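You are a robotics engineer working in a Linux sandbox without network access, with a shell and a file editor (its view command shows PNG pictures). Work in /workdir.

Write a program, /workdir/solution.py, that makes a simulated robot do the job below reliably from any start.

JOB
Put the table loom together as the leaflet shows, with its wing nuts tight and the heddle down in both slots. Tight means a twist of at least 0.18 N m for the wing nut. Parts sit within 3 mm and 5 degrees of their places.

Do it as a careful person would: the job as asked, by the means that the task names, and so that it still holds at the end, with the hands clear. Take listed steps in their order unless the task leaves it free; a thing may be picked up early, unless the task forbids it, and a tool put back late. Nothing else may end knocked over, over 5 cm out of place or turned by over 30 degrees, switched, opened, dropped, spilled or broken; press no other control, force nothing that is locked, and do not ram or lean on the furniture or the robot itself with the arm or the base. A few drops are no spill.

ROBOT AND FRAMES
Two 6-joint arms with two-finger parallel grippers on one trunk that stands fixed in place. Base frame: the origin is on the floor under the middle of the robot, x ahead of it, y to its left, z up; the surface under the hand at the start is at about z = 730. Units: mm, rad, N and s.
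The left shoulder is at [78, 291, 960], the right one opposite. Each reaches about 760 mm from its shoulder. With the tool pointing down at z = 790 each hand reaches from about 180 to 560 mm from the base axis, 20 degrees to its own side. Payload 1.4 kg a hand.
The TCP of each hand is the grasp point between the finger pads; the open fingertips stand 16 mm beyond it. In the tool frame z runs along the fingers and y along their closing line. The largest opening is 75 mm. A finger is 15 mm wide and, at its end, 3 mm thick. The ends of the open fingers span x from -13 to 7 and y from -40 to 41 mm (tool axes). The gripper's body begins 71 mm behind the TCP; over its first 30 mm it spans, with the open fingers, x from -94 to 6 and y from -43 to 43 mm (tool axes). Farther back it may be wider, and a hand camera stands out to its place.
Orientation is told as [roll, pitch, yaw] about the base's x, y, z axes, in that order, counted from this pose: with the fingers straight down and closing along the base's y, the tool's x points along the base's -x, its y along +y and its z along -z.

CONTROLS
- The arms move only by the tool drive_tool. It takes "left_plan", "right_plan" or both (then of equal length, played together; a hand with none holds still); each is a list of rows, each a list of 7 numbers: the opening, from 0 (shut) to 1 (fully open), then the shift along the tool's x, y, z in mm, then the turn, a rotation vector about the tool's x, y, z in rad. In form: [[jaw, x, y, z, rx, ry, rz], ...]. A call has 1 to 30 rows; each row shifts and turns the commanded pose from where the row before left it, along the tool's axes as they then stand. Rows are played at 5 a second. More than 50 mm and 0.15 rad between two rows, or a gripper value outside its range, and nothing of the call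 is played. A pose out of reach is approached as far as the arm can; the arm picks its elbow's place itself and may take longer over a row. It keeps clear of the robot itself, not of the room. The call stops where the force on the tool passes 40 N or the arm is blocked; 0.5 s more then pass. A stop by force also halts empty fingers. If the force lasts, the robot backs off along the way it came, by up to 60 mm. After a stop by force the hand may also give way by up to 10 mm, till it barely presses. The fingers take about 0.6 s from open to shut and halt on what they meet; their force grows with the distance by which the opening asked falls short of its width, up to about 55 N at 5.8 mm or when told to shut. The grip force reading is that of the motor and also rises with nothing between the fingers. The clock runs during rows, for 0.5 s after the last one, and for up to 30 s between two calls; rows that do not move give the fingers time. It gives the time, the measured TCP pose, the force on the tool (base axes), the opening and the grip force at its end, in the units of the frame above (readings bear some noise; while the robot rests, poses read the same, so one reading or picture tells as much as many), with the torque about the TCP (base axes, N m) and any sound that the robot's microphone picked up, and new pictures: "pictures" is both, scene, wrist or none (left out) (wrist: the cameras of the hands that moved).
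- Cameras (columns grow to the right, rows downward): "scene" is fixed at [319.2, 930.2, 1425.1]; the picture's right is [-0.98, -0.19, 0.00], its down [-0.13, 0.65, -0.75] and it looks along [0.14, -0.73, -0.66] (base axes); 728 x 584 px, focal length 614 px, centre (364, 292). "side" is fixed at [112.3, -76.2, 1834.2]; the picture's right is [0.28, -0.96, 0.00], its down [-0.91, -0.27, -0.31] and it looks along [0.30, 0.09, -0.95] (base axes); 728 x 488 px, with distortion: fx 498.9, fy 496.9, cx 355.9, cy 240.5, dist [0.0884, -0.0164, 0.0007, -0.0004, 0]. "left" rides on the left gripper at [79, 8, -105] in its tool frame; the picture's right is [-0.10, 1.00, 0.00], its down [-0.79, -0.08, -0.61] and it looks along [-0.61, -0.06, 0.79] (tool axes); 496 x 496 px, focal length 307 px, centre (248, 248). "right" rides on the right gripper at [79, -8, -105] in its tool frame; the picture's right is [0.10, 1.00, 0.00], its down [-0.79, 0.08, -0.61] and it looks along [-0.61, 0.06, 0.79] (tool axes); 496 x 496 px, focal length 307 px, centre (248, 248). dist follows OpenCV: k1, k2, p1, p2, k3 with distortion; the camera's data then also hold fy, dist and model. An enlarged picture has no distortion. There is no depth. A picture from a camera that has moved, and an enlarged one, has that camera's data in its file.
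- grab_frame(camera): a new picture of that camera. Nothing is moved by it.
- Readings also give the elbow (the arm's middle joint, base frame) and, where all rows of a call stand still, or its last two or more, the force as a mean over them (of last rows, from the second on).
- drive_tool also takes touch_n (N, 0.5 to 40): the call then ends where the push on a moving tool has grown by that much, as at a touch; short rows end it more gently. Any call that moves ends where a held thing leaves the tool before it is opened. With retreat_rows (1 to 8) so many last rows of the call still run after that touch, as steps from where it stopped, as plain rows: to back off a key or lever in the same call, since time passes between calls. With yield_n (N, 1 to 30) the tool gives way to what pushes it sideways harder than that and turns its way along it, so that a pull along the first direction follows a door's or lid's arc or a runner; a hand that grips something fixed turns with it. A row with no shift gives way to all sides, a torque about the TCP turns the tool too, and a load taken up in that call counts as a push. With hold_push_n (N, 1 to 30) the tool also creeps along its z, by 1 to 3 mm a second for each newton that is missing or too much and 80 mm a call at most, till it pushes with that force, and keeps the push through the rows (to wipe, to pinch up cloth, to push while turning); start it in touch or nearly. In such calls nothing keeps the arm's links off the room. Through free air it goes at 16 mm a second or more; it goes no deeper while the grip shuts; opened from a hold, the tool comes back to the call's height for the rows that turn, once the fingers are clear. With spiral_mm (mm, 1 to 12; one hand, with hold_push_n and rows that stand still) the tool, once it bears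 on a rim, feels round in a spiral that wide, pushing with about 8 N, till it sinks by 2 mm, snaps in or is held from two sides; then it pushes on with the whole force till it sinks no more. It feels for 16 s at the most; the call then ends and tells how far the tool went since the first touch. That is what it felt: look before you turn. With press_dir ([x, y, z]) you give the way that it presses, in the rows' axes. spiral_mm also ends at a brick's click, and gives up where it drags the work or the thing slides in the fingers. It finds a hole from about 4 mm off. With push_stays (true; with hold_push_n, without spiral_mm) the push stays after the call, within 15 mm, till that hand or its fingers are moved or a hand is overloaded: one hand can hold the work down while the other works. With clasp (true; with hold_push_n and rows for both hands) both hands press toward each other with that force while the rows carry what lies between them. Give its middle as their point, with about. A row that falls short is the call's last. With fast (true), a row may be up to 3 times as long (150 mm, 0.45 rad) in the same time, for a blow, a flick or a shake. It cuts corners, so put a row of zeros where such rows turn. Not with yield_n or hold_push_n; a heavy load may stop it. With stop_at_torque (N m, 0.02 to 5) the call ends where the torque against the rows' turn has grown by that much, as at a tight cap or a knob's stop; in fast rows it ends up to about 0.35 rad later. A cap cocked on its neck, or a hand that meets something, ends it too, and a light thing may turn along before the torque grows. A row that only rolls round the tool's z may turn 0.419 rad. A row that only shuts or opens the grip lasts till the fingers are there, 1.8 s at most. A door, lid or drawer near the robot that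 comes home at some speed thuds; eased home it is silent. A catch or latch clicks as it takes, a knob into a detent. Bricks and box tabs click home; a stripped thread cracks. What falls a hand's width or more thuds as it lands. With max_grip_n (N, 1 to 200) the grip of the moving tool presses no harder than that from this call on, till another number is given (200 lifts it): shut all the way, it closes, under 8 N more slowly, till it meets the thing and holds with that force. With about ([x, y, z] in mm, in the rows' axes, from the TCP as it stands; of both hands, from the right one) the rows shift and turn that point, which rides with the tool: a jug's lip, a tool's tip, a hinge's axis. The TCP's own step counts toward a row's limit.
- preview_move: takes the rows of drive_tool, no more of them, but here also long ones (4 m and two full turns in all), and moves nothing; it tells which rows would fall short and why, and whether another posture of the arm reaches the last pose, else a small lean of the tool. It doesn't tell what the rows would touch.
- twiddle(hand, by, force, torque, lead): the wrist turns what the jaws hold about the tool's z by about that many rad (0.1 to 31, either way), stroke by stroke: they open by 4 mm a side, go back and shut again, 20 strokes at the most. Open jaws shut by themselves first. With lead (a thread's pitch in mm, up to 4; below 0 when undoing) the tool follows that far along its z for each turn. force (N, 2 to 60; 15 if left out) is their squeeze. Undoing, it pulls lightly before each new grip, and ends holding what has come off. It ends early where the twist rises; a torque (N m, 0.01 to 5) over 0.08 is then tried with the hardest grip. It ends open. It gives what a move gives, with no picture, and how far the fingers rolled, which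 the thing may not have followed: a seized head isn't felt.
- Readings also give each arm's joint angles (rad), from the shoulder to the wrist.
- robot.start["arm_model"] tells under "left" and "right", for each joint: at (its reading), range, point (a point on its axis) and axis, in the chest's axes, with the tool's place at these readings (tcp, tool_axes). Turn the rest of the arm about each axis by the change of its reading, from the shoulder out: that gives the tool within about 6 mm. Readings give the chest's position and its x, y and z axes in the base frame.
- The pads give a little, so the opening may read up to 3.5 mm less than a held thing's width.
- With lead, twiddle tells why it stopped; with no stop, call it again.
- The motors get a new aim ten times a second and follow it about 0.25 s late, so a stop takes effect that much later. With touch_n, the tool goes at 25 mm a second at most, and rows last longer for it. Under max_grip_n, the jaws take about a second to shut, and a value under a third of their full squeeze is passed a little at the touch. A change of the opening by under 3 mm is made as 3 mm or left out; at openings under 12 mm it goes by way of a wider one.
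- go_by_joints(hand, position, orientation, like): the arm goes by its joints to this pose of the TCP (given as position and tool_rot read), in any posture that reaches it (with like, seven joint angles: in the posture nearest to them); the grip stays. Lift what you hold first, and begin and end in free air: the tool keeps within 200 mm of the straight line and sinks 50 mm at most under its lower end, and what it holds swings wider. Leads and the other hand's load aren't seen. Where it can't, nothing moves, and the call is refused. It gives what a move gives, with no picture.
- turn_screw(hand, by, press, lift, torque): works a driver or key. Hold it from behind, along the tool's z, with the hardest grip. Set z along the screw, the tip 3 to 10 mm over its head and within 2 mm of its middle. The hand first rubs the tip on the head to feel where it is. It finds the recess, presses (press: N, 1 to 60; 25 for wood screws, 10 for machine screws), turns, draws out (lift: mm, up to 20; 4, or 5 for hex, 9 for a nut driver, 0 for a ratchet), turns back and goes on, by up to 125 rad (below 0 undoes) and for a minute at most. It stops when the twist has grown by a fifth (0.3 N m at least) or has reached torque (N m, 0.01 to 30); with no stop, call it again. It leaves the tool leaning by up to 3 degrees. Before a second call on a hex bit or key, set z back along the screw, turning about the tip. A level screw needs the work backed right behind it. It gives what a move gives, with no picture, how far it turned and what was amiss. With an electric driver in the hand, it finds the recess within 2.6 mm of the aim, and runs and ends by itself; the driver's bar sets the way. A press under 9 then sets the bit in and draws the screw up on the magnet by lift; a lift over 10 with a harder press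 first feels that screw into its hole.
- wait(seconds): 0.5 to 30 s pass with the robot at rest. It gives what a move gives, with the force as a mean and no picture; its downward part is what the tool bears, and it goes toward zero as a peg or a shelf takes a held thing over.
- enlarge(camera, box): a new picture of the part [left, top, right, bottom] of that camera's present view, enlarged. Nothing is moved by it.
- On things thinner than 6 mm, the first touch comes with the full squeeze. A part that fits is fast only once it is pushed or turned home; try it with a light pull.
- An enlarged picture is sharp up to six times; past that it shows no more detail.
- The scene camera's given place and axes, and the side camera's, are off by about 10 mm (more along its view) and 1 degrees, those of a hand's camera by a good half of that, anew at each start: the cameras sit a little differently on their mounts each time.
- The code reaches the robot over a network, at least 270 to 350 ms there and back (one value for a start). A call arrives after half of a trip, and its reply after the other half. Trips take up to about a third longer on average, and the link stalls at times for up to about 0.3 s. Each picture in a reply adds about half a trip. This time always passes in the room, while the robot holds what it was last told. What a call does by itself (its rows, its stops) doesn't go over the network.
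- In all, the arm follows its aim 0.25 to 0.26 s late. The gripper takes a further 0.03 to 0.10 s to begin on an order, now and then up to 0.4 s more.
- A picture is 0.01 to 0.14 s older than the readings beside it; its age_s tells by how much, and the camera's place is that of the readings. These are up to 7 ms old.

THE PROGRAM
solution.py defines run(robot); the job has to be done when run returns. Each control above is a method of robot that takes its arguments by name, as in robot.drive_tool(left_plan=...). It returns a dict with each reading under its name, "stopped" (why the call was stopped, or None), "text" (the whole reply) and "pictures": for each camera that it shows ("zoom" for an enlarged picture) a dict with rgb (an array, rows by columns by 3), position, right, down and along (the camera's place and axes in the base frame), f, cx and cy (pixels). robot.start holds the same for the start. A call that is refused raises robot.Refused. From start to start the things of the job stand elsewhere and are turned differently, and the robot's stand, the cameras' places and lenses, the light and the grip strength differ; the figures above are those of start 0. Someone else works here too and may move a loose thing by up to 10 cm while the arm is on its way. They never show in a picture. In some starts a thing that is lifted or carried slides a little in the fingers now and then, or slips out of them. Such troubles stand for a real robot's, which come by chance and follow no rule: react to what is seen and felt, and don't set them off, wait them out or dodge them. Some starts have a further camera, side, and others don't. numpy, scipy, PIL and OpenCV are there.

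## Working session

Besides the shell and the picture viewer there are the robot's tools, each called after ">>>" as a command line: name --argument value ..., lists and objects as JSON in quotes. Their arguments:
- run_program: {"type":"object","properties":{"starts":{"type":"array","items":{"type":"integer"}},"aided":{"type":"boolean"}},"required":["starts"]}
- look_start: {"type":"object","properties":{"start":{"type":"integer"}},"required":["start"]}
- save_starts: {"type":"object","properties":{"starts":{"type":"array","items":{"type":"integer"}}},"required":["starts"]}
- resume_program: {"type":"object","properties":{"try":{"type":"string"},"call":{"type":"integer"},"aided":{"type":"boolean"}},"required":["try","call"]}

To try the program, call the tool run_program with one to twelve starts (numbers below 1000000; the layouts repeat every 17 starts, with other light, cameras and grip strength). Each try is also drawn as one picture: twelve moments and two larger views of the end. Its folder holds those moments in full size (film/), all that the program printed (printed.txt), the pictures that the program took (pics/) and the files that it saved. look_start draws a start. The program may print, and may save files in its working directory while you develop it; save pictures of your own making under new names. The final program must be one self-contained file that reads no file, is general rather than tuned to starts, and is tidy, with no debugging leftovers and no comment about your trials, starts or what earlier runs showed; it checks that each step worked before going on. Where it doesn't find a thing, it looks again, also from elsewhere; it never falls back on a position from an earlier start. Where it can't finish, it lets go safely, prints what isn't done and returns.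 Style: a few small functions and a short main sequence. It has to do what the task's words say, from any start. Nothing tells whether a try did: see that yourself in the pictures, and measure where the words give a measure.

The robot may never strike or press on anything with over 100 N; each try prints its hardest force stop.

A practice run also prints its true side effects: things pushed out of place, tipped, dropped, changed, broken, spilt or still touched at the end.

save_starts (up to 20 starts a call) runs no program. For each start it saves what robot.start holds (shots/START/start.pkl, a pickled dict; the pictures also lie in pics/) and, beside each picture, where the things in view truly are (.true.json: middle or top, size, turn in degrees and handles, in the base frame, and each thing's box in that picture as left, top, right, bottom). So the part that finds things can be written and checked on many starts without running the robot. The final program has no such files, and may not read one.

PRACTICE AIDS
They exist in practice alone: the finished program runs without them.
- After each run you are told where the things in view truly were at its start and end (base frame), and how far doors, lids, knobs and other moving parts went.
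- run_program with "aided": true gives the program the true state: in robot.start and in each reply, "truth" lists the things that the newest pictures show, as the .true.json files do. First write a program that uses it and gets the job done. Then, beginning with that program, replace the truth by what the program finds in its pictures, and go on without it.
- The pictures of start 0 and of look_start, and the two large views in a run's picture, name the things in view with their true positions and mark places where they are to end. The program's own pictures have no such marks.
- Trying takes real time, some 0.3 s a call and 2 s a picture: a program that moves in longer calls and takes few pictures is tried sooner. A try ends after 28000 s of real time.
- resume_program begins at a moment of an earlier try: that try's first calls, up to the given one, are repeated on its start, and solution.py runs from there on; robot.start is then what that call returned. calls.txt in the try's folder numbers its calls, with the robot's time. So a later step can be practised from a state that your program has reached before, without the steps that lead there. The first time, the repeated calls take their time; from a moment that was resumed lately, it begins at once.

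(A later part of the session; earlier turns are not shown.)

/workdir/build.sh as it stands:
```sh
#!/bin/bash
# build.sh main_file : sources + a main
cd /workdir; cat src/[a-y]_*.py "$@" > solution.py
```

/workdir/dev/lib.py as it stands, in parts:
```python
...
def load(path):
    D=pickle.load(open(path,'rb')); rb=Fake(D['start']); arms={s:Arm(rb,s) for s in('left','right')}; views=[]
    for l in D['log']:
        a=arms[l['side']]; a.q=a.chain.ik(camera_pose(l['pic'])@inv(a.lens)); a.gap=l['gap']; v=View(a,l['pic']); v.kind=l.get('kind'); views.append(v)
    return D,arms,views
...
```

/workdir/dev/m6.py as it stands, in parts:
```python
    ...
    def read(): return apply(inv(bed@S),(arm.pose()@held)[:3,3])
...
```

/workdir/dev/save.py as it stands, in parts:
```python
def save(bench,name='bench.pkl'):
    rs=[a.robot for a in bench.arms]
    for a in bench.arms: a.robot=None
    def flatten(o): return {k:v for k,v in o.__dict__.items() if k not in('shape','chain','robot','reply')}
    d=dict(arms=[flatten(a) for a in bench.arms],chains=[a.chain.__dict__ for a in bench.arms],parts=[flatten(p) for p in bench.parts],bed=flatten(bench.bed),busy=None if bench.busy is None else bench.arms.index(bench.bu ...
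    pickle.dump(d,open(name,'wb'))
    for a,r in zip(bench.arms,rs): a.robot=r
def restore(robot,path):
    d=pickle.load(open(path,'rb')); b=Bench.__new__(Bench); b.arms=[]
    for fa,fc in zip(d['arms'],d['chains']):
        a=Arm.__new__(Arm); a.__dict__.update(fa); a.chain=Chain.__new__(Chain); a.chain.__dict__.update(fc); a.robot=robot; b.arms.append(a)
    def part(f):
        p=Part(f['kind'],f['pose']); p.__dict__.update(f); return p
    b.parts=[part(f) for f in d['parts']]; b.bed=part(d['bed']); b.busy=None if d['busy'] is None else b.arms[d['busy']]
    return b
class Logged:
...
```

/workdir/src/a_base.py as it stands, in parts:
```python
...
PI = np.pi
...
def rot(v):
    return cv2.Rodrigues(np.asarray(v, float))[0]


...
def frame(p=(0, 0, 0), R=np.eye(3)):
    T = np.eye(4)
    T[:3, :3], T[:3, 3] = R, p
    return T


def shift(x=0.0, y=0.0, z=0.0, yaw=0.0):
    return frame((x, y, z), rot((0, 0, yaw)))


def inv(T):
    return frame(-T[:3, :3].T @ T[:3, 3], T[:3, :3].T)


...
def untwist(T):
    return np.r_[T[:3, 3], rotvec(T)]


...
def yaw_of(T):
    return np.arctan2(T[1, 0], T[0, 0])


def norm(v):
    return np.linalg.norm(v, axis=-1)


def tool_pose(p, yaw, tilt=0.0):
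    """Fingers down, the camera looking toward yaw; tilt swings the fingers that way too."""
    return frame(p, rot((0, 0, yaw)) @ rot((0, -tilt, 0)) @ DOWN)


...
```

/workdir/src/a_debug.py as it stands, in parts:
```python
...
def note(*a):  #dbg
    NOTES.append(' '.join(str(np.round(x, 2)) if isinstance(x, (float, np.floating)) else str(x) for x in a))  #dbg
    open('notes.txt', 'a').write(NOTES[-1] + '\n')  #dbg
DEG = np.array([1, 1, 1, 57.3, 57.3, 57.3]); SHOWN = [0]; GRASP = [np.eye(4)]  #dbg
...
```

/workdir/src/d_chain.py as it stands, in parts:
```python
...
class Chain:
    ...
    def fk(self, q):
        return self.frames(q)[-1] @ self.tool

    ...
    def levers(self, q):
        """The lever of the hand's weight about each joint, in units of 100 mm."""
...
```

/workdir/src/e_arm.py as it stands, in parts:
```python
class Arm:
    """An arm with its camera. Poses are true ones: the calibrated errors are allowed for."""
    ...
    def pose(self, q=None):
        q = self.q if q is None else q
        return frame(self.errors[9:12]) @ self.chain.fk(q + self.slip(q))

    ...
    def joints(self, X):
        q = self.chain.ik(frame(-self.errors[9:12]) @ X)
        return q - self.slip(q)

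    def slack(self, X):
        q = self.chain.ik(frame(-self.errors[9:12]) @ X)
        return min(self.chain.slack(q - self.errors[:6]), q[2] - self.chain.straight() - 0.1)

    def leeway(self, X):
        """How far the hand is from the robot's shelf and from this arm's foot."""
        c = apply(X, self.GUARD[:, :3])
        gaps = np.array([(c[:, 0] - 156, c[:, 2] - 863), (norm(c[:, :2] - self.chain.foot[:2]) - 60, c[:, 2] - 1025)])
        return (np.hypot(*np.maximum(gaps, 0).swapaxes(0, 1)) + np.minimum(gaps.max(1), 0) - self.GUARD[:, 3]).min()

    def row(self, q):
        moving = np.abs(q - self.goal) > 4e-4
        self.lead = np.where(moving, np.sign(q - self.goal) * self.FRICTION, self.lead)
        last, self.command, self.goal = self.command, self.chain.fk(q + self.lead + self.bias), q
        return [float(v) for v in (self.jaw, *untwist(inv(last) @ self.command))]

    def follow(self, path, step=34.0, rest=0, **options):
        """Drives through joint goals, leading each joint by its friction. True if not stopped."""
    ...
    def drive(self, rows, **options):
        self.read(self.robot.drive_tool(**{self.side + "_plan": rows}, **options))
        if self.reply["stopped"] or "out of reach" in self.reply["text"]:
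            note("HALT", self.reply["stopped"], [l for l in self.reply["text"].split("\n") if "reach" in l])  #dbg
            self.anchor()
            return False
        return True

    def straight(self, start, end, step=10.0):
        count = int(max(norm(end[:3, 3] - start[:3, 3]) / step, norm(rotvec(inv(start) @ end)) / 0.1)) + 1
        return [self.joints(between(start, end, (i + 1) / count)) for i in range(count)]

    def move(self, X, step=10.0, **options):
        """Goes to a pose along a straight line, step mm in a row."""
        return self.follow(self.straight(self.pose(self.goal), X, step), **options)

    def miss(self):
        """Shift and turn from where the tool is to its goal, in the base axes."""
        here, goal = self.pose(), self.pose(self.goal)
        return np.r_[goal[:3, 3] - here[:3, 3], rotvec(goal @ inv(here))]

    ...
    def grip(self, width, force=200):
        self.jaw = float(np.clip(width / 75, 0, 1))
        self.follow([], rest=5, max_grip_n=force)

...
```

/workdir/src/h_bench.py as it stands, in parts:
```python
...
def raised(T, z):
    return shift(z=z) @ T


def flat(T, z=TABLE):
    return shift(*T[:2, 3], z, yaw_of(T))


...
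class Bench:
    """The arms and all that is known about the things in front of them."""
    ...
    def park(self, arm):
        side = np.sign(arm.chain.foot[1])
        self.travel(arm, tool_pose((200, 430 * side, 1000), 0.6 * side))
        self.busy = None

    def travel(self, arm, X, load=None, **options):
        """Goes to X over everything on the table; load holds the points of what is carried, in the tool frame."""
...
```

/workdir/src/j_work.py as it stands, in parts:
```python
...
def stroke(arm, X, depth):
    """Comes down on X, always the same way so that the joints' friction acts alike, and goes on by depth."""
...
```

```bash
cd /workdir; cat > dev/m8.py <<'E'
def tr(arm):
    r=arm.robot.grab_frame(camera=arm.side); t=r['truth']; t=t['things'] if isinstance(t,dict) else t
    return [(x['centre'],x['yaw']) for x in t if 'nut' in x['name'] and x['centre'][2]>790 or 'bed' in x['name']]
def run(robot):
    bench=restore(Logged(robot),'/workdir/runs/022_start0/bench.pkl'); arm=bench.arms[1]
    held,bed,aim,seat,i,G=pickle.load(open('/workdir/runs/022_start0/st.pkl','rb')); GRASP[0]=G; part=bench.parts[i]
    arm.read(robot.start); arm.command=arm.chain.fk(arm.q+arm.lead); arm.goal=arm.q; arm.bias=arm.bias*0
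    N=arm.pose()@held; N=flat(N,N[2,3]); z0=N[2,3]
    def say(t): note(t,untwist(inv(N)@arm.pose()@held)*DEG,'F',arm.reply[arm.side+'_force'],'T',arm.reply[arm.side+'_wrist_torque'][2],arm.gap,arm.reply['stopped'],[l for l in arm.reply['text'].split('\n') if not l.startswith(('left_','right_','clock','chest','stopped'))])
    def arc(a,b,dz=-2,step=0.1): return [arm.joints(raised(N,dz)@shift(yaw=-t)@inv(held)) for t in np.linspace(a,b,int(abs(b-a)/step)+2)[1:]]
    def go(path,jaw,pre=0,**o):
        arm.jaw=jaw/75; rows=[arm.row(arm.goal) for _ in range(pre)]+[arm.row(q) for q in path]
        return arm.drive(rows,**o)
    arm.grip(48); arm.follow(arc(0,-0.05),rest=1); say('start'); note(tr(arm))
    for k in range(18):
        ok=go(arc(-0.05,PI+0.05,step=0.135),19,3,stop_at_torque=0.15); say(f'turn {k}')
        if not ok: break
        go(arc(PI+0.05,-0.05,step=0.26),48,2,fast=True); say(' back'); note(tr(arm),time.time()%1000)
    note('calls',arm.robot.n); save(bench)
    a=-yaw_of(inv(N)@arm.pose()@held)%(2*PI)
    if a>2.4:
        go(arc(a,a-PI*0.75,step=0.26),48,2,fast=True); a-=PI*0.75; go([],19,4); say('regrip')
    for k in range(26):
        ok=go(arc(a,a+0.05),19,0); a+=0.05; say(f'ramp {a*57.3:.0f}')
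        if k%4==3: note(tr(arm))
        if not ok or a>3.6: break
E
./build.sh dev/save.py dev/m8.py
```

```text
(no output)
```

>>> resume_program --try "022_start0" --call 495 --aided true

```text
start 0: the program ran to its end; ended at 1232 s after 57 calls; force stops 0; side effects: tl nut3 is still touched; picture: runs/025_start0/film.png
truly, at the start (base frame, mm): loom bed middle [427.0, 194.0, 770.0], turned -96.0 degrees; frame riser middle [474.0, 21.0, 737.0], turned 82.0 degrees; frame riser middle [318.0, -149.0, 737.0], turned 143.0 degrees; frame riser middle [478.0, -78.0, 737.0], turned -104.0 degrees; frame riser middle [400.0, -36.0, 737.0], turned -21.0 degrees; side rail middle [574.0, 489.0, 746.0], turned -81.0 degrees; side rail middle [568.0, 578.0, 746.0], turned -103.0 degrees; warp beam middle [563.0, 369.0, 741.0], turned -1.0 degrees; warp beam middle [482.0, 424.0, 741.0], turned 4.0 degrees; heddle block middle [411.0, 13.0, 751.0], turned 89.0 degrees; heddle block middle [531.0, -130.0, 751.0], turned -89.0 degrees; rigid heddle middle [634.0, 206.0, 772.0], turned -67.0 degrees; wound shuttle middle [383.0, -288.0, 739.0], turned -173.0 degrees; wing nut middle [619.0, 37.0, 739.0], turned 157.0 degrees; wing nut middle [755.0, -104.0, 739.0], turned 136.0 degrees; wing nut middle [385.0, -177.0, 739.0], turned -39.0 degrees
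truly, at the end (base frame, mm): loom bed middle [423.0, 197.0, 770.0], turned -98.0 degrees; frame riser middle [492.0, 80.0, 757.0], turned 66.0 degrees; frame riser middle [521.0, 288.0, 757.0], turned 23.0 degrees; frame riser middle [323.0, 105.0, 757.0], turned 93.0 degrees; frame riser middle [354.0, 312.0, 757.0], turned 116.0 degrees; side rail middle [438.0, 301.0, 780.0], turned -99.0 degrees; side rail middle [407.0, 93.0, 780.0], turned -98.0 degrees; warp beam middle [506.0, 184.0, 793.0], turned -98.0 degrees; warp beam middle [339.0, 209.0, 793.0], turned -99.0 degrees; heddle block middle [408.0, 13.0, 751.0], turned 88.0 degrees; heddle block middle [531.0, -130.0, 751.0], turned -89.0 degrees; rigid heddle middle [634.0, 206.0, 772.0], turned -67.0 degrees; wound shuttle middle [384.0, 201.0, 759.0], turned -98.0 degrees; wing nut middle [619.0, 37.0, 739.0], turned 157.0 degrees; wing nut middle [755.0, -104.0, 739.0], turned 136.0 degrees; wing nut middle [323.0, 105.0, 807.0], turned 135.0 degrees
```

```bash
cd /workdir/runs/025_start0; grep -v "show" notes.txt | cut -c1-190
```

```text
start [ 1.85 -1.96 -7.86 -0.37 -0.14  2.75] F [-3.2, -4.5, -0.3] T -0.05 47.6 None ["right joints allow a turn about the tool's z of: [0.873, -0.349]"]
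[([427.0, 194.0, 770.0], -96.0), ([331.0, 98.0, 813.0], 146.0)]
turn 0 [  1.56   1.25 -10.66  -0.63   0.01 177.23] F [-1.2, 0.1, -0.7] T 0.12 19.1 None ["right joints allow a turn about the tool's z of: [0.524, -3.491]"]
 back [ 11.22  -3.38 -14.62  -0.82  -1.76   2.13] F [-0.6, -3.7, -0.5] T -0.1 48.1 None ["right joints allow a turn about the tool's z of: [1.047, -0.349]"]
[([427.0, 194.0, 770.0], -96.0), ([331.0, 98.0, 812.0], 4.0)] 602.51
turn 1 [  1.09   1.44 -10.27  -0.63   0.   177.23] F [2.8, 4.9, -0.3] T 0.08 19.3 None ["right joints allow a turn about the tool's z of: [0.524, -3.491]"]
 back [  9.93  -2.53 -13.72  -0.77  -2.05   1.96] F [4.0, 5.0, -0.9] T -0.03 48.3 None ["right joints allow a turn about the tool's z of: [1.047, -0.349]"]
[([426.0, 194.0, 770.0], -96.0), ([331.0, 99.0, 812.0], -176.0)] 655.45
turn 2 [  0.22   1.64 -10.29   0.03  -0.28 177.28] F [2.3, 2.5, -0.1] T 0.1 19.1 None ["right joints allow a turn about the tool's z of: [0.524, -3.491]"]
 back [  8.38  -0.43 -11.79  -0.22  -1.16   2.06] F [5.9, 9.4, -0.7] T -0.03 48.1 None ["right joints allow a turn about the tool's z of: [1.047, -0.349]"]
[([426.0, 194.0, 770.0], -96.0), ([330.0, 99.0, 811.0], 2.0)] 705.39
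turn 3 [ -0.08   1.75 -10.35  -0.42  -0.33 177.28] F [-0.4, -1.4, -0.3] T 0.1 19.3 None ["right joints allow a turn about the tool's z of: [0.524, -3.491]"]
 back [  7.14  -2.   -12.84  -0.8   -1.12   2.08] F [1.5, 0.2, 0.8] T -0.1 48.3 None ["right joints allow a turn about the tool's z of: [1.047, -0.349]"]
[([426.0, 194.0, 770.0], -97.0), ([330.0, 100.0, 811.0], -176.0)] 758.4
turn 4 [ -1.97   2.24  -9.89   0.23  -0.53 177.39] F [6.8, 9.4, -0.4] T 0.1 19.1 None ["right joints allow a turn about the tool's z of: [0.524, -3.491]"]
 back [  7.34  -2.32 -13.24  -0.68  -1.11   1.96] F [6.4, 9.3, -1.3] T 0.01 48.1 None ["right joints allow a turn about the tool's z of: [1.047, -0.349]"]
[([425.0, 195.0, 770.0], -97.0), ([328.0, 101.0, 810.0], 5.0)] 812.14
turn 5 [ -2.21   2.16 -10.4   -0.08  -0.15 177.  ] F [4.0, 4.4, -0.3] T 0.08 19.3 None ["right joints allow a turn about the tool's z of: [0.524, -3.491]"]
 back [  9.75  -4.56 -16.1   -1.35  -1.6    1.69] F [4.9, 6.5, -1.1] T -0.11 48.3 None ["right joints allow a turn about the tool's z of: [0.873, -0.349]"]
[([425.0, 195.0, 770.0], -97.0), ([328.0, 101.0, 810.0], -176.0)] 862.46
turn 6 [-17.33  -2.12  -7.51   3.33   0.7  178.41] F [3.5, 8.8, 1.5] T 0.11 18.4 None ["right joints allow a turn about the tool's z of: [0.524, -3.491]"]
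 back [  8.01  -2.83 -15.06  -1.02  -1.56   2.08] F [3.4, 4.6, -1.2] T -0.07 47.6 None ["right joints allow a turn about the tool's z of: [1.047, -0.349]"]
[([425.0, 195.0, 770.0], -97.0), ([327.0, 101.0, 810.0], 8.0)] 909.74
turn 7 [-17.88  -2.63  -7.25   3.17   1.31 178.49] F [2.3, 9.2, 0.3] T 0.14 18.6 None ["right joints allow a turn about the tool's z of: [0.524, -3.491]"]
 back [  6.38  -1.42 -13.66  -0.8   -1.07   2.08] F [6.5, 9.1, -0.8] T -0.06 47.6 None ["right joints allow a turn about the tool's z of: [0.873, -0.349]"]
[([424.0, 195.0, 770.0], -97.0), ([327.0, 102.0, 809.0], -171.0)] 951.07
turn 8 [-16.12  -2.99  -5.68   3.13   1.67 178.45] F [-1.1, 3.1, 1.8] T 0.05 18.6 None ["right joints allow a turn about the tool's z of: [0.524, -3.491]"]
 back [  5.43  -2.26 -14.55  -0.81  -0.95   1.96] F [-0.7, -3.1, -0.2] T -0.16 47.6 None ["right joints allow a turn about the tool's z of: [0.873, -0.349]"]
[([424.0, 195.0, 770.0], -97.0), ([326.0, 102.0, 809.0], 11.0)] 988.99
turn 9 [-16.1   -2.57  -5.93   2.24   0.72 178.09] F [-7.4, -5.1, -0.8] T 0.07 18.6 None ["right joints allow a turn about the tool's z of: [0.524, -3.491]"]
 back [  5.5   -1.05 -13.6   -0.63  -0.98   1.67] F [6.3, 9.9, -0.3] T -0.02 47.6 None ["right joints allow a turn about the tool's z of: [1.047, -0.349]"]
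[([424.0, 195.0, 770.0], -98.0), ([326.0, 103.0, 808.0], -171.0)] 32.72
turn 10 [-19.46  -2.16  -7.63   3.37   1.01 178.02] F [2.7, 9.2, 1.4] T 0.09 18.9 None ["right joints allow a turn about the tool's z of: [0.524, -3.491]"]
 back [  5.85  -3.51 -15.41  -1.03  -0.98   1.91] F [4.5, 6.3, -1.4] T -0.04 47.8 None ["right joints allow a turn about the tool's z of: [0.873, -0.349]"]
[([423.0, 196.0, 770.0], -98.0), ([325.0, 104.0, 808.0], 12.0)] 65.23
turn 11 [-18.15 -20.32  -8.66   3.81   6.83 178.59] F [0.6, 3.9, 2.2] T 0.11 18.4 None ["right joints allow a turn about the tool's z of: [0.524, -3.491]"]
 back [  6.83  -4.26 -17.27  -1.36  -1.9    2.03] F [1.0, -1.4, -0.7] T -0.08 47.6 None ["right joints allow a turn about the tool's z of: [0.873, -0.349]"]
[([423.0, 196.0, 770.0], -98.0), ([324.0, 104.0, 807.0], -24.0)] 106.65
turn 12 [ -7.29   2.58 -10.12   0.67  -0.52 177.38] F [4.4, 6.7, 0.4] T 0.06 18.9 None ["right joints allow a turn about the tool's z of: [0.524, -3.491]"]
 back [  4.5   -2.4  -15.24  -0.78  -1.12   1.79] F [4.5, 6.1, -1.4] T -0.05 47.8 None ["right joints allow a turn about the tool's z of: [0.873, -0.349]"]
[([423.0, 196.0, 770.0], -98.0), ([324.0, 104.0, 807.0], -167.0)] 145.88
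turn 13 [-18.46 -19.89  -7.15   3.64   6.71 178.59] F [0.4, 4.9, 3.6] T 0.11 18.4 None ["right joints allow a turn about the tool's z of: [0.524, -3.491]"]
 back [  3.23  -1.71 -14.62  -0.78  -1.47   1.85] F [6.0, 9.9, -1.5] T -0.1 47.6 None ["right joints allow a turn about the tool's z of: [0.873, -0.349]"]
[([423.0, 196.0, 770.0], -98.0), ([324.0, 105.0, 807.0], 156.0)] 172.69
HALT stopped in row 11 (right hand): the held thing left the tool; the commanded pose is now the measured one []
turn 14 [ -1.28  -7.73  -6.22  -1.25  -1.44 -55.05] F [0.3, 0.1, 0.3] T 0.01 18.6 stopped in row 11 (right hand): the held thing left the tool; the commanded pose is now the measured one ["r
calls 46
ramp 58 [ -2.57  -4.69  -3.46  -0.82  -0.39 -57.35] F [1.2, 2.2, 1.7] T 0.12 18.6 None ["right joints allow a turn about the tool's z of: [0.0, -1.396]"]
ramp 61 [ -2.23  -6.73  -4.2   -1.39  -0.44 -60.21] F [-3.4, -4.1, 0.8] T 0.07 18.6 None ["right joints allow a turn about the tool's z of: [0.0, -1.396]"]
ramp 64 [ -2.63  -7.18  -3.66  -1.45  -0.36 -63.02] F [-0.5, -0.4, 0.1] T 0.07 18.9 None ["right joints allow a turn about the tool's z of: [0.0, -1.396]"]
ramp 67 [ -2.25  -7.96  -4.43  -1.54  -0.33 -65.77] F [-3.0, -5.3, 0.7] T 0.08 19.1 None ["right joints allow a turn about the tool's z of: [0.0, -1.571]"]
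[([423.0, 197.0, 770.0], -98.0), ([323.0, 105.0, 807.0], 135.0)]
ramp 69 [ -2.22  -8.99  -4.71  -1.53  -0.48 -68.75] F [-2.9, -4.0, 1.6] T 0.11 19.1 None ["right joints allow a turn about the tool's z of: [0.0, -1.571]"]
ramp 72 [ -2.21  -9.15  -4.19  -1.33  -0.53 -71.45] F [-2.5, -3.9, 0.9] T 0.1 19.1 None ["right joints allow a turn about the tool's z of: [0.0, -1.571]"]
ramp 75 [ -2.34  -8.75  -4.17  -1.19  -0.43 -74.15] F [2.2, 4.0, 2.9] T 0.1 19.3 None ["right joints allow a turn about the tool's z of: [0.0, -1.571]"]
ramp 78 [ -2.28  -9.32  -2.75  -1.15  -0.52 -77.25] F [-2.5, -3.8, 0.7] T 0.08 19.1 None ["right joints allow a turn about the tool's z of: [0.175, -1.745]"]
[([423.0, 197.0, 770.0], -98.0), ([323.0, 105.0, 807.0], 135.0)]
HALT stopped in row 1 (right hand): the held thing left the tool; the commanded pose is now the measured one []
ramp 81 [ -2.45 -11.22  -3.88  -1.41  -0.92 -79.26] F [-0.1, 2.7, 0.3] T 0.01 18.9 stopped in row 1 (right hand): the held thing left the tool; the commanded pose is now the measured one ["r
```

```bash
cd /workdir; cat > dev/m9.py <<'E'
def run(robot):
    bench=Bench(robot); rng=np.random.default_rng(1); L=[]
    for arm in bench.arms: bench.park(arm)
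    for arm in bench.arms:
        s=np.sign(arm.chain.foot[1]); arm.jaw=0.3
        def log(t): L.append(dict(side=arm.side,t=t,goal=arm.goal.copy(),lead=arm.lead.copy(),q=arm.q.copy(),lev=arm.chain.levers(arm.goal),miss=arm.miss(),F=arm.reply[arm.side+'_force'],T=arm.reply[arm.side+'_wrist_torque']))
        for k in range(9):
            while 1:
                r,a=rng.uniform(280,600),-s*rng.uniform(-0.2,0.9); tilt=max(0,(r-470)/220)+rng.uniform(0,0.1)
                X=tool_pose((60+r*np.cos(a),300*s+r*np.sin(a),880),a+rng.uniform(-1.5,1.5)*(tilt<0.15),tilt)
                if arm.slack(raised(X,20))>0.05 and arm.leeway(X)>20: break
            bench.travel(arm,X); log('travel')
            for j in range(3):
                stroke(arm,shift(*rng.normal(0,1,2))@X,5); log('stroke')
            arm.follow([],rest=5); log('rest')
            arm.move(raised(X,-20),step=3,rest=1); log('down')
        X=tool_pose((400,150*s,870),-0.4*s)
        arc=lambda a,b,st:[arm.joints(shift(*X[:3,3],-t)@frame(R=X[:3,:3])) for t in np.linspace(a,b,int(abs(b-a)/st)+2)[1:]]
        bench.travel(arm,X); arm.follow(arc(0,-1.6,0.1))
        for k in range(2):
            for a in np.arange(-1.6,1.5,0.8):
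                arm.drive([arm.row(q) for q in arc(a,a+0.8,0.135)]); log('arc')
            arm.drive([arm.row(q) for q in arc(1.6,-1.6,0.26)],fast=True); log('back')
            arm.follow([],rest=3); log('rest')
    pickle.dump(L,open('L.pkl','wb'))
E
./build.sh dev/save.py dev/m9.py
```

```text
(no output)
```

>>> run_program --starts '[0,7,13]' --aided true

```text
start 0: the program ran to its end; ended at 469 s after 143 calls; force stops 0; side effects: none; picture: runs/026_start0/film.png
truly, at the start (base frame, mm): loom bed middle [427.0, 194.0, 770.0], turned -96.0 degrees; frame riser middle [474.0, 21.0, 737.0], turned 82.0 degrees; frame riser middle [318.0, -149.0, 737.0], turned 143.0 degrees; frame riser middle [478.0, -78.0, 737.0], turned -104.0 degrees; frame riser middle [400.0, -36.0, 737.0], turned -21.0 degrees; side rail middle [574.0, 489.0, 746.0], turned -81.0 degrees; side rail middle [568.0, 578.0, 746.0], turned -103.0 degrees; warp beam middle [563.0, 369.0, 741.0], turned -1.0 degrees; warp beam middle [482.0, 424.0, 741.0], turned 4.0 degrees; heddle block middle [411.0, 13.0, 751.0], turned 89.0 degrees; heddle block middle [531.0, -130.0, 751.0], turned -89.0 degrees; rigid heddle middle [634.0, 206.0, 772.0], turned -67.0 degrees; wound shuttle middle [383.0, -288.0, 739.0], turned -173.0 degrees; wing nut middle [619.0, 37.0, 739.0], turned 157.0 degrees; wing nut middle [755.0, -104.0, 739.0], turned 136.0 degrees; wing nut middle [385.0, -177.0, 739.0], turned -39.0 degrees
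truly, at the end (base frame, mm): loom bed middle [427.0, 194.0, 770.0], turned -96.0 degrees; frame riser middle [474.0, 21.0, 737.0], turned 82.0 degrees; frame riser middle [318.0, -149.0, 737.0], turned 143.0 degrees; frame riser middle [478.0, -78.0, 737.0], turned -104.0 degrees; frame riser middle [400.0, -36.0, 737.0], turned -21.0 degrees; side rail middle [574.0, 489.0, 746.0], turned -81.0 degrees; side rail middle [568.0, 578.0, 746.0], turned -103.0 degrees; warp beam middle [563.0, 369.0, 741.0], turned -1.0 degrees; warp beam middle [482.0, 424.0, 741.0], turned 4.0 degrees; heddle block middle [411.0, 13.0, 751.0], turned 89.0 degrees; heddle block middle [531.0, -130.0, 751.0], turned -89.0 degrees; rigid heddle middle [634.0, 206.0, 772.0], turned -67.0 degrees; wound shuttle middle [383.0, -288.0, 739.0], turned -173.0 degrees; wing nut middle [619.0, 37.0, 739.0], turned 157.0 degrees; wing nut middle [755.0, -104.0, 739.0], turned 136.0 degrees; wing nut middle [385.0, -177.0, 739.0], turned -39.0 degrees

start 7: the program ran to its end; ended at 463 s after 144 calls; force stops 0; side effects: none; picture: runs/026_start7/film.png
truly, at the start (base frame, mm): loom bed middle [386.0, 69.0, 770.0], turned -92.0 degrees; frame riser middle [233.0, -81.0, 737.0], turned 20.0 degrees; frame riser middle [241.0, -342.0, 737.0], turned 165.0 degrees; frame riser middle [345.0, -237.0, 737.0], turned -68.0 degrees; frame riser middle [456.0, -203.0, 737.0], turned -109.0 degrees; side rail middle [399.0, 327.0, 746.0], turned 81.0 degrees; side rail middle [379.0, 262.0, 746.0], turned -95.0 degrees; warp beam middle [385.0, 478.0, 741.0], turned -169.0 degrees; warp beam middle [562.0, 331.0, 741.0], turned -82.0 degrees; heddle block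 middle [379.0, -125.0, 751.0], turned -103.0 degrees; heddle block middle [519.0, -189.0, 751.0], turned -172.0 degrees; rigid heddle middle [543.0, 63.0, 772.0], turned -89.0 degrees; wound shuttle middle [490.0, -324.0, 739.0], turned -130.0 degrees; wing nut middle [612.0, -72.0, 739.0], turned 139.0 degrees; wing nut middle [281.0, -209.0, 739.0], turned -47.0 degrees; wing nut middle [596.0, -183.0, 739.0], turned 62.0 degrees
truly, at the end (base frame, mm): loom bed middle [386.0, 69.0, 770.0], turned -92.0 degrees; frame riser middle [233.0, -81.0, 737.0], turned 20.0 degrees; frame riser middle [241.0, -342.0, 737.0], turned 165.0 degrees; frame riser middle [345.0, -237.0, 737.0], turned -68.0 degrees; frame riser middle [456.0, -203.0, 737.0], turned -109.0 degrees; side rail middle [399.0, 327.0, 746.0], turned 81.0 degrees; side rail middle [379.0, 262.0, 746.0], turned -95.0 degrees; warp beam middle [385.0, 478.0, 741.0], turned -169.0 degrees; warp beam middle [562.0, 331.0, 741.0], turned -82.0 degrees; heddle block middle [379.0, -125.0, 751.0], turned -103.0 degrees; heddle block middle [519.0, -189.0, 751.0], turned -172.0 degrees; rigid heddle middle [543.0, 63.0, 772.0], turned -89.0 degrees; wound shuttle middle [490.0, -324.0, 739.0], turned -130.0 degrees; wing nut middle [612.0, -72.0, 739.0], turned 139.0 degrees; wing nut middle [281.0, -209.0, 739.0], turned -47.0 degrees; wing nut middle [596.0, -183.0, 739.0], turned 62.0 degrees

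start 13: the program ran to its end; ended at 459 s after 142 calls; force stops 0; side effects: none; picture: runs/026_start13/film.png
truly, at the start (base frame, mm): loom bed middle [522.0, 100.0, 770.0], turned -93.0 degrees; frame riser middle [492.0, -408.0, 737.0], turned 33.0 degrees; frame riser middle [452.0, -360.0, 737.0], turned -83.0 degrees; frame riser middle [373.0, 74.0, 737.0], turned -139.0 degrees; frame riser middle [794.0, -228.0, 737.0], turned 78.0 degrees; side rail middle [518.0, 391.0, 746.0], turned -87.0 degrees; side rail middle [613.0, 474.0, 746.0], turned -98.0 degrees; warp beam middle [558.0, 273.0, 741.0], turned -4.0 degrees; warp beam middle [531.0, 337.0, 741.0], turned -2.0 degrees; heddle block middle [489.0, -256.0, 751.0], turned 114.0 degrees; heddle block middle [504.0, -141.0, 751.0], turned -72.0 degrees; rigid heddle middle [689.0, 73.0, 772.0], turned -91.0 degrees; wound shuttle middle [644.0, -217.0, 739.0], turned -77.0 degrees; wing nut middle [371.0, -29.0, 739.0], turned -86.0 degrees; wing nut middle [442.0, -91.0, 739.0], turned 131.0 degrees; wing nut middle [418.0, -293.0, 739.0], turned -80.0 degrees
truly, at the end (base frame, mm): loom bed middle [522.0, 100.0, 770.0], turned -93.0 degrees; frame riser middle [492.0, -408.0, 737.0], turned 33.0 degrees; frame riser middle [452.0, -360.0, 737.0], turned -83.0 degrees; frame riser middle [373.0, 74.0, 737.0], turned -139.0 degrees; frame riser middle [794.0, -228.0, 737.0], turned 78.0 degrees; side rail middle [518.0, 391.0, 746.0], turned -87.0 degrees; side rail middle [613.0, 474.0, 746.0], turned -98.0 degrees; warp beam middle [558.0, 273.0, 741.0], turned -4.0 degrees; warp beam middle [531.0, 337.0, 741.0], turned -2.0 degrees; heddle block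 middle [489.0, -256.0, 751.0], turned 114.0 degrees; heddle block middle [504.0, -141.0, 751.0], turned -72.0 degrees; rigid heddle middle [689.0, 73.0, 772.0], turned -91.0 degrees; wound shuttle middle [644.0, -217.0, 739.0], turned -77.0 degrees; wing nut middle [371.0, -29.0, 739.0], turned -86.0 degrees; wing nut middle [442.0, -91.0, 739.0], turned 131.0 degrees; wing nut middle [418.0, -293.0, 739.0], turned -80.0 degrees
```

```bash
cd /workdir; cat > dev/s1.py <<'E'
import pickle,numpy as np
np.set_printoptions(precision=1,suppress=True,linewidth=200)
for s in (0,7,13):
    L=pickle.load(open(f'/workdir/runs/026_start{s}/L.pkl','rb'))
    for side in('left','right'):
        M=[l for l in L if l['side']==side and l['t'] in('travel','stroke','down')]
        e=np.array([l['goal']+l['lead']-l['q'] for l in M])*1e3; sg=np.sign([l['lead'] for l in M]); lev=np.array([l['lev'] for l in M])
        out=[]
        for j in range(6):
            A=np.c_[np.ones(len(M)),sg[:,j]]
            c=np.linalg.lstsq(A,e[:,j],rcond=None)[0]; r=e[:,j]-A@c
            A2=np.c_[lev[:,j],sg[:,j]]; c2=np.linalg.lstsq(A2,e[:,j],rcond=None)[0]; r2=e[:,j]-A2@c2
            out.append(f'{c[0]:5.1f} {c[1]:4.1f} ±{r.std():.1f}'+(f'/{r2.std():.1f}' if j in(1,2,3) else ''))
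        print(s,side[0],' | '.join(out))
        for t in('travel','stroke','rest','down','arc','back'):
            m=np.array([l['miss'][:3] for l in L if l['side']==side and l['t']==t]); print('    ',t,m.mean(0),m.std(0),end='')
        print()
E
python dev/s1.py
```

```text
0 l  -0.4  2.9 ±2.3 |  -2.4 10.4 ±5.4/5.6 |  11.3 10.0 ±7.1/6.8 |  -6.5  8.9 ±5.4/5.3 |  -1.9  3.8 ±3.2 |   0.7  6.3 ±3.1
     travel [-0.9  0.3 -0.4] [1.2 0.8 2.1]     stroke [-1.7  1.2 -4.2] [0.8 1.  2.3]     rest [-1.5  0.8 -3.3] [0.8 1.  1.4]     down [-1.7  1.3 -3.7] [0.8 1.2 1. ]     arc [-2.2  0.2 -2.6] [0.6 0.4 1.3]     back [-1.4  0.5 -1.3] [0.4 0.4 0.6]
0 r   0.8  3.3 ±1.7 |   7.2  8.4 ±6.4/6.1 |   2.8  7.0 ±8.4/8.3 |  -8.5  4.8 ±6.5/6.4 |   1.3  2.8 ±2.9 |   2.5  6.3 ±2.7
     travel [ 1.1  0.2 -0.9] [1.1 0.9 2. ]     stroke [ 0.4  0.2 -5.2] [0.7 0.8 3.2]     rest [ 0.4  0.8 -4.6] [0.6 1.  3.2]     down [ 0.7  0.5 -3.9] [0.9 0.8 1.3]     arc [ 1.2  1.9 -1.1] [0.8 0.6 0.9]     back [-0.   2.5 -0.7] [0.2 0.  0. ]
7 l   2.7  5.0 ±2.4 |  -1.8 11.1 ±7.1/7.2 |   7.6  9.4 ±10.0/9.8 |  -7.2  5.9 ±6.4/6.7 |  -1.3  2.0 ±2.8 |   0.3  7.6 ±2.9
     travel [-0.9  1.   0.5] [1.7 1.8 2.3]     stroke [-0.7  1.  -3.6] [0.7 1.  2.5]     rest [-0.7  1.3 -3.3] [0.8 1.1 2.3]     down [-0.8  1.5 -3.6] [0.9 1.2 1.2]     arc [-1.   0.1 -2.2] [0.5 0.5 1.1]     back [-0.8  1.6 -1.4] [0.1 0.9 0.4]
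7 r   1.0  3.9 ±1.7 |   8.6  7.7 ±6.2/5.7 |  -0.6  9.1 ±10.4/10.4 |  -5.1  7.0 ±6.6/7.1 |   0.2  2.4 ±1.8 |   2.6  7.0 ±2.7
     travel [ 1.4  0.5 -0.4] [1.5 1.6 2.8]     stroke [ 0.2  0.2 -5.3] [1.1 0.7 3.1]     rest [ 0.3  0.8 -4.6] [1.  1.1 3.5]     down [ 0.1  0.4 -4.6] [1.  1.1 1.6]     arc [ 0.7  2.1 -1.2] [0.4 0.4 1.2]     back [-0.   2.7 -1.2] [0.2 0.5 0. ]
13 l   0.4  3.4 ±2.3 |   0.7  9.4 ±5.8/5.6 |   9.7  9.4 ±6.1/6.0 |  -9.7  5.9 ±5.1/6.1 |   0.7  2.9 ±2.7 |   2.6  6.0 ±3.1
     travel [-0.5  0.4 -0.5] [1.  1.2 1.8]     stroke [-1.3  0.5 -4.9] [0.8 0.9 3. ]     rest [-1.1  0.7 -4.2] [0.7 0.7 2.8]     down [-1.2  0.9 -4.2] [0.5 1.1 1.1]     arc [-0.9  0.2 -2.9] [0.7 0.3 1.1]     back [-0.9  0.9 -1.7] [0.6 0.1 0.1]
13 r  -1.5  2.7 ±1.6 |   8.3  9.0 ±4.6/4.4 |  -0.6  8.0 ±8.1/8.1 |  -8.0  2.5 ±6.5/6.9 |  -0.2  2.9 ±2.8 |   3.1  7.7 ±2.8
     travel [ 1.6 -0.2 -2. ] [1.2 0.4 2.9]     stroke [ 0.6 -0.3 -4.9] [1.  0.8 2.7]     rest [ 0.7  0.2 -3.5] [0.7 1.1 1.8]     down [ 0.7 -0.2 -3.5] [1.2 0.9 2.2]     arc [ 1.3  2.1 -1.1] [0.6 0.6 1.3]     back [ 0.6  1.9 -0.6] [0.  0.2 0.1]
```

```bash
cd /workdir; cat > dev/s2.py <<'E'
import pickle,numpy as np
np.set_printoptions(precision=1,suppress=True,linewidth=200)
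for s in (0,):
    L=pickle.load(open(f'/workdir/runs/026_start{s}/L.pkl','rb'))
    for l in [l for l in L if l['side']=='right'][:30]:
        print(f"{l['t']:7s}",l['miss'][:3],(l['goal']+l['lead']-l['q'])*1e3,np.sign(l['lead']),l['goal'])
E
python dev/s2.py
```

```text
travel  [ 2.4  0.8 -0.1] [  6.   14.4 -15.9  -4.    7.    5.2] [ 1.  1. -1. -1.  1.  1.] [-0.1  0.7  1.2  1.1  1.6  0.3]
stroke  [-0.3 -0.8 -2.3] [ -4.7   8.8  14.2 -13.5   5.7  -4.6] [-1.  1.  1. -1.  1. -1.] [-0.1  0.7  1.3  1.1  1.6  0.3]
stroke  [ 0.4  0.1 -2.2] [-2.7 14.5  4.5 -6.7  4.6 -7.5] [-1.  1.  1. -1.  1. -1.] [-0.1  0.7  1.3  1.1  1.6  0.3]
stroke  [-0.2  0.2 -3.5] [ -3.2  14.7   9.5 -10.    4.2  -3. ] [-1.  1.  1. -1.  1. -1.] [-0.1  0.7  1.3  1.1  1.6  0.3]
rest    [-0.1  0.2 -3.4] [ -2.9  13.   11.8 -12.4   4.9  -2.7] [-1.  1.  1. -1.  1. -1.] [-0.1  0.7  1.3  1.1  1.6  0.3]
down    [ 0.1 -0.4 -2.8] [-4.  14.4  7.  -9.1  4.7 -5.8] [-1.  1.  1. -1.  1. -1.] [-0.1  0.7  1.3  1.1  1.6  0.3]
travel  [2.8 0.  0.6] [  1.1 -12.    8.8  -8.9  -1.6  -7.8] [ 1. -1.  1.  1. -1. -1.] [ 0.5  0.5  1.6  1.1  1.6 -1.4]
stroke  [ 1.1 -1.8 -2.4] [-5.8 16.4  4.2 -5.6 -0.1 -7.4] [-1.  1.  1. -1. -1. -1.] [ 0.5  0.5  1.6  1.   1.6 -1.4]
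stroke  [ 1.2 -1.3 -2.2] [-4.8 15.8  4.3 -7.1  0.3 -5.5] [-1.  1.  1. -1. -1. -1.] [ 0.5  0.5  1.6  1.   1.6 -1.4]
stroke  [ 0.7 -1.  -2.9] [-3.6 16.2  6.5 -8.8  0.1 -5.2] [-1.  1.  1. -1. -1. -1.] [ 0.5  0.5  1.6  1.   1.6 -1.4]
rest    [ 0.7 -0.9 -2.8] [-3.4 16.3  6.  -8.4  0.1 -5. ] [-1.  1.  1. -1. -1. -1.] [ 0.5  0.5  1.6  1.   1.6 -1.4]
down    [ 1.3 -1.1 -2.5] [-4.4 18.   2.1 -6.1  0.1 -6.1] [-1.  1.  1. -1. -1. -1.] [ 0.5  0.5  1.6  1.   1.6 -1.4]
travel  [-0.  -1.9 -0.3] [ -6.4 -16.6  17.6 -15.6  -1.5   4.6] [-1. -1.  1. -1. -1.  1.] [ 0.3  0.4  1.8  0.9  1.6 -0.4]
stroke  [ 0.5  0.6 -2.6] [ -2.8  13.3   9.5 -14.    2.9  -4.7] [-1.  1.  1. -1.  1. -1.] [ 0.3  0.4  1.8  0.9  1.6 -0.4]
stroke  [-0.1  0.8 -2.5] [ -1.6  12.9   9.9 -12.2   3.9  -0.5] [-1.  1.  1. -1.  1. -1.] [ 0.3  0.4  1.8  0.9  1.6 -0.5]
stroke  [-0.3  0.9 -4. ] [ -1.   16.1  12.1 -15.4   3.7  -3.9] [-1.  1.  1. -1.  1. -1.] [ 0.3  0.4  1.8  0.9  1.6 -0.4]
rest    [-0.2  1.  -3.9] [ -0.8  16.4  11.3 -14.9   3.8  -3.7] [-1.  1.  1. -1.  1. -1.] [ 0.3  0.4  1.8  0.9  1.6 -0.4]
down    [ 0.1  1.  -3.4] [ -1.   17.2   8.  -12.4   3.8  -4. ] [-1.  1.  1. -1.  1. -1.] [ 0.3  0.4  1.8  0.9  1.6 -0.4]
travel  [ 1.2  0.4 -2.1] [-1.7 13.1 -5.1 -2.   6.5 12.8] [-1.  1. -1.  1.  1.  1.] [-0.1  0.7  1.3  1.1  1.6  0.6]
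stroke  [ 0.4  0.2 -4.5] [-2.9 21.9  2.8 -6.8  3.8 -5. ] [-1.  1.  1. -1.  1. -1.] [-0.1  0.7  1.4  1.1  1.6  0.6]
stroke  [-0.1  0.2 -4.9] [ -3.5  15.7  14.1 -16.1   3.   -3.6] [-1.  1.  1. -1.  1. -1.] [-0.1  0.7  1.4  1.1  1.6  0.6]
stroke  [ 0.3  0.8 -3.9] [ -2.6  13.   14.2 -16.8   1.7  -2.8] [-1.  1.  1. -1.  1. -1.] [-0.1  0.7  1.4  1.1  1.6  0.6]
rest    [ 0.4  0.8 -3.8] [ -2.5  11.1  16.7 -19.6   1.9  -2.7] [-1.  1.  1. -1.  1. -1.] [-0.1  0.7  1.4  1.1  1.6  0.6]
down    [ 0.7  0.8 -4.4] [ -2.1  16.4  10.7 -16.1   2.5  -2.3] [-1.  1.  1. -1.  1. -1.] [-0.1  0.7  1.4  1.1  1.6  0.6]
travel  [ 2.1 -0.1 -3.7] [  2.4  20.6 -13.6  -8.   -2.3  -9.7] [ 1.  1. -1. -1. -1. -1.] [0.5 0.9 0.8 1.  1.6 0. ]
stroke  [ -0.2  -0.8 -13.4] [ -4.   12.2  18.4 -21.1  -5.9  -5.8] [-1. -1.  1. -1. -1. -1.] [ 0.5  0.9  0.9  1.   1.6 -0. ]
stroke  [ 1.3  0.9 -6.4] [ -2.    8.1   0.  -10.6  -4.3  -3.9] [-1. -1.  1. -1. -1. -1.] [0.5 0.9 0.9 1.  1.6 0. ]
stroke  [  0.7  -0.5 -10.7] [ -3.8  12.7   7.3 -14.5  -4.5  -7.4] [-1. -1.  1. -1. -1. -1.] [0.5 0.9 0.9 1.  1.6 0. ]
rest    [  0.7  -0.4 -10.7] [ -3.6  11.4   9.9 -16.8  -4.1  -6.3] [-1. -1.  1. -1. -1. -1.] [0.5 0.9 0.9 1.  1.6 0. ]
down    [ 1.2  0.  -3.9] [-2.4 19.5  0.3 -7.5 -0.7 -2.4] [-1.  1.  1. -1. -1. -1.] [0.5 0.9 0.9 0.9 1.6 0. ]
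```

```bash
cd /workdir; cat > dev/m9.py <<'E'
def run(robot):
    Arm.FRICTION=np.array([3.5,11,9,7,3,6])*1e-3
    bench=Bench(robot); rng=np.random.default_rng(1); L=[]
    def sA(arm,X,depth):
        here=arm.pose(arm.goal); top=raised(X,14); clear=raised(here,max(0,top[2,3]-here[2,3]))
        arm.follow(arm.straight(here,clear,6)+arm.straight(clear,top,4)+[arm.joints(top)]*2+arm.straight(top,raised(X,-depth),3),rest=1)
    def sB(arm,X,depth):
        outward=(X[:3,3]-arm.chain.foot)*(1,1,0); aside=rot((0,0,PI/2))@outward*7/norm(outward)
        here=arm.pose(arm.goal); top=raised(X,14); start=frame(aside)@top@shift(yaw=0.03); clear=raised(here,max(0,top[2,3]-here[2,3]))
        arm.follow(arm.straight(here,clear,6)+arm.straight(clear,start,6)+arm.straight(start,top,4)+[arm.joints(top)]*2+arm.straight(top,raised(X,-depth),3),rest=1)
    def sC(arm,X,depth):
        here=arm.pose(arm.goal); top=raised(X,14); clear=raised(here,max(0,top[2,3]-here[2,3]))
        arm.follow(arm.straight(here,clear,6)+arm.straight(clear,top,4)+[arm.joints(top)]*2+arm.straight(top,raised(X,-depth),6),rest=1)
    for arm in bench.arms: bench.park(arm)
    for arm in bench.arms:
        s=np.sign(arm.chain.foot[1]); arm.jaw=0.3
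        def log(t): L.append(dict(side=arm.side,t=t,k=k,goal=arm.goal.copy(),lead=arm.lead.copy(),q=arm.q.copy(),miss=arm.miss()))
        for k in range(9):
            while 1:
                r,a=rng.uniform(280,600),-s*rng.uniform(-0.2,0.9); tilt=max(0,(r-470)/220)+rng.uniform(0,0.1)
                X=tool_pose((60+r*np.cos(a),300*s+r*np.sin(a),880),a+rng.uniform(-1.5,1.5)*(tilt<0.15),tilt)
                if arm.slack(raised(X,20))>0.05 and arm.leeway(X)>20: break
            bench.travel(arm,raised(X,14)); log('travel')
            for n,f in(('A',sA),('B',sB),('C',sC)):
                for j in range(3):
                    f(arm,shift(*rng.normal(0,1.2,2))@X,3); log(n)
    pickle.dump(L,open('L.pkl','wb'))
E
./build.sh dev/save.py dev/m9.py; cat > dev/s2.py <<'E'
import pickle,numpy as np,glob
np.set_printoptions(precision=2,suppress=True,linewidth=200)
for f in sorted(glob.glob('/workdir/runs/027_start*/L.pkl')):
    L=pickle.load(open(f,'rb'))
    for side in('left','right'):
        for t in 'ABC':
            m=np.array([l['miss'] for l in L if l['side']==side and l['t']==t]).reshape(9,3,6)*(1,1,1,57,57,57)
            print(side,t,'mean',m.mean((0,1)),'between',m.mean(1).std(0)[:3],'within',np.sqrt(m.var(1,ddof=1).mean(0)),'max',np.abs(m).max((0,1))[:3])
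E
```

```text
(no output)
```

>>> run_program --starts '[7]' --aided true

```text
start 7: the program ran to its end; ended at 666 s after 189 calls; force stops 0; side effects: none; picture: runs/027_start7/film.png
truly, at the start (base frame, mm): loom bed middle [386.0, 69.0, 770.0], turned -92.0 degrees; frame riser middle [233.0, -81.0, 737.0], turned 20.0 degrees; frame riser middle [241.0, -342.0, 737.0], turned 165.0 degrees; frame riser middle [345.0, -237.0, 737.0], turned -68.0 degrees; frame riser middle [456.0, -203.0, 737.0], turned -109.0 degrees; side rail middle [399.0, 327.0, 746.0], turned 81.0 degrees; side rail middle [379.0, 262.0, 746.0], turned -95.0 degrees; warp beam middle [385.0, 478.0, 741.0], turned -169.0 degrees; warp beam middle [562.0, 331.0, 741.0], turned -82.0 degrees; heddle block middle [379.0, -125.0, 751.0], turned -103.0 degrees; heddle block middle [519.0, -189.0, 751.0], turned -172.0 degrees; rigid heddle middle [543.0, 63.0, 772.0], turned -89.0 degrees; wound shuttle middle [490.0, -324.0, 739.0], turned -130.0 degrees; wing nut middle [612.0, -72.0, 739.0], turned 139.0 degrees; wing nut middle [281.0, -209.0, 739.0], turned -47.0 degrees; wing nut middle [596.0, -183.0, 739.0], turned 62.0 degrees
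truly, at the end (base frame, mm): loom bed middle [386.0, 69.0, 770.0], turned -92.0 degrees; frame riser middle [233.0, -81.0, 737.0], turned 20.0 degrees; frame riser middle [241.0, -342.0, 737.0], turned 165.0 degrees; frame riser middle [345.0, -237.0, 737.0], turned -68.0 degrees; frame riser middle [456.0, -203.0, 737.0], turned -109.0 degrees; side rail middle [399.0, 327.0, 746.0], turned 81.0 degrees; side rail middle [379.0, 262.0, 746.0], turned -95.0 degrees; warp beam middle [385.0, 478.0, 741.0], turned -169.0 degrees; warp beam middle [562.0, 331.0, 741.0], turned -82.0 degrees; heddle block middle [379.0, -125.0, 751.0], turned -103.0 degrees; heddle block middle [519.0, -189.0, 751.0], turned -172.0 degrees; rigid heddle middle [543.0, 63.0, 772.0], turned -89.0 degrees; wound shuttle middle [490.0, -324.0, 739.0], turned -130.0 degrees; wing nut middle [612.0, -72.0, 739.0], turned 139.0 degrees; wing nut middle [281.0, -209.0, 739.0], turned -47.0 degrees; wing nut middle [596.0, -183.0, 739.0], turned 62.0 degrees
```

```bash
cd /workdir; python dev/s2.py
```

```text
left A mean [-0.99 -0.15 -2.16 -0.06 -0.17  0.17] between [0.92 1.33 1.84] within [0.72 0.63 1.38 0.11 0.11 0.11] max [2.7  3.35 5.9 ]
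left B mean [-0.76 -0.08 -2.14 -0.06 -0.21  0.15] between [0.96 1.12 1.62] within [0.87 0.52 1.31 0.1  0.15 0.12] max [4.08 2.61 5.9 ]
left C mean [-0.93 -0.47 -2.44 -0.08 -0.22  0.2 ] between [1.   1.39 2.04] within [0.84 0.73 2.79 0.16 0.26 0.11] max [ 2.75  3.54 12.5 ]
right A mean [ 0.68  0.25 -3.58  0.07 -0.17 -0.06] between [0.52 1.35 3.42] within [0.88 0.7  0.87 0.12 0.15 0.13] max [2.64 3.08 9.  ]
right B mean [ 0.59  0.27 -3.99  0.07 -0.14 -0.1 ] between [0.92 1.27 3.21] within [0.73 0.63 0.83 0.1  0.17 0.12] max [3.18 2.37 8.5 ]
right C mean [ 0.55 -0.22 -4.36  0.1  -0.1  -0.08] between [1.06 1.2  3.56] within [0.85 0.64 1.01 0.09 0.16 0.1 ] max [3.95 2.95 9.7 ]
```

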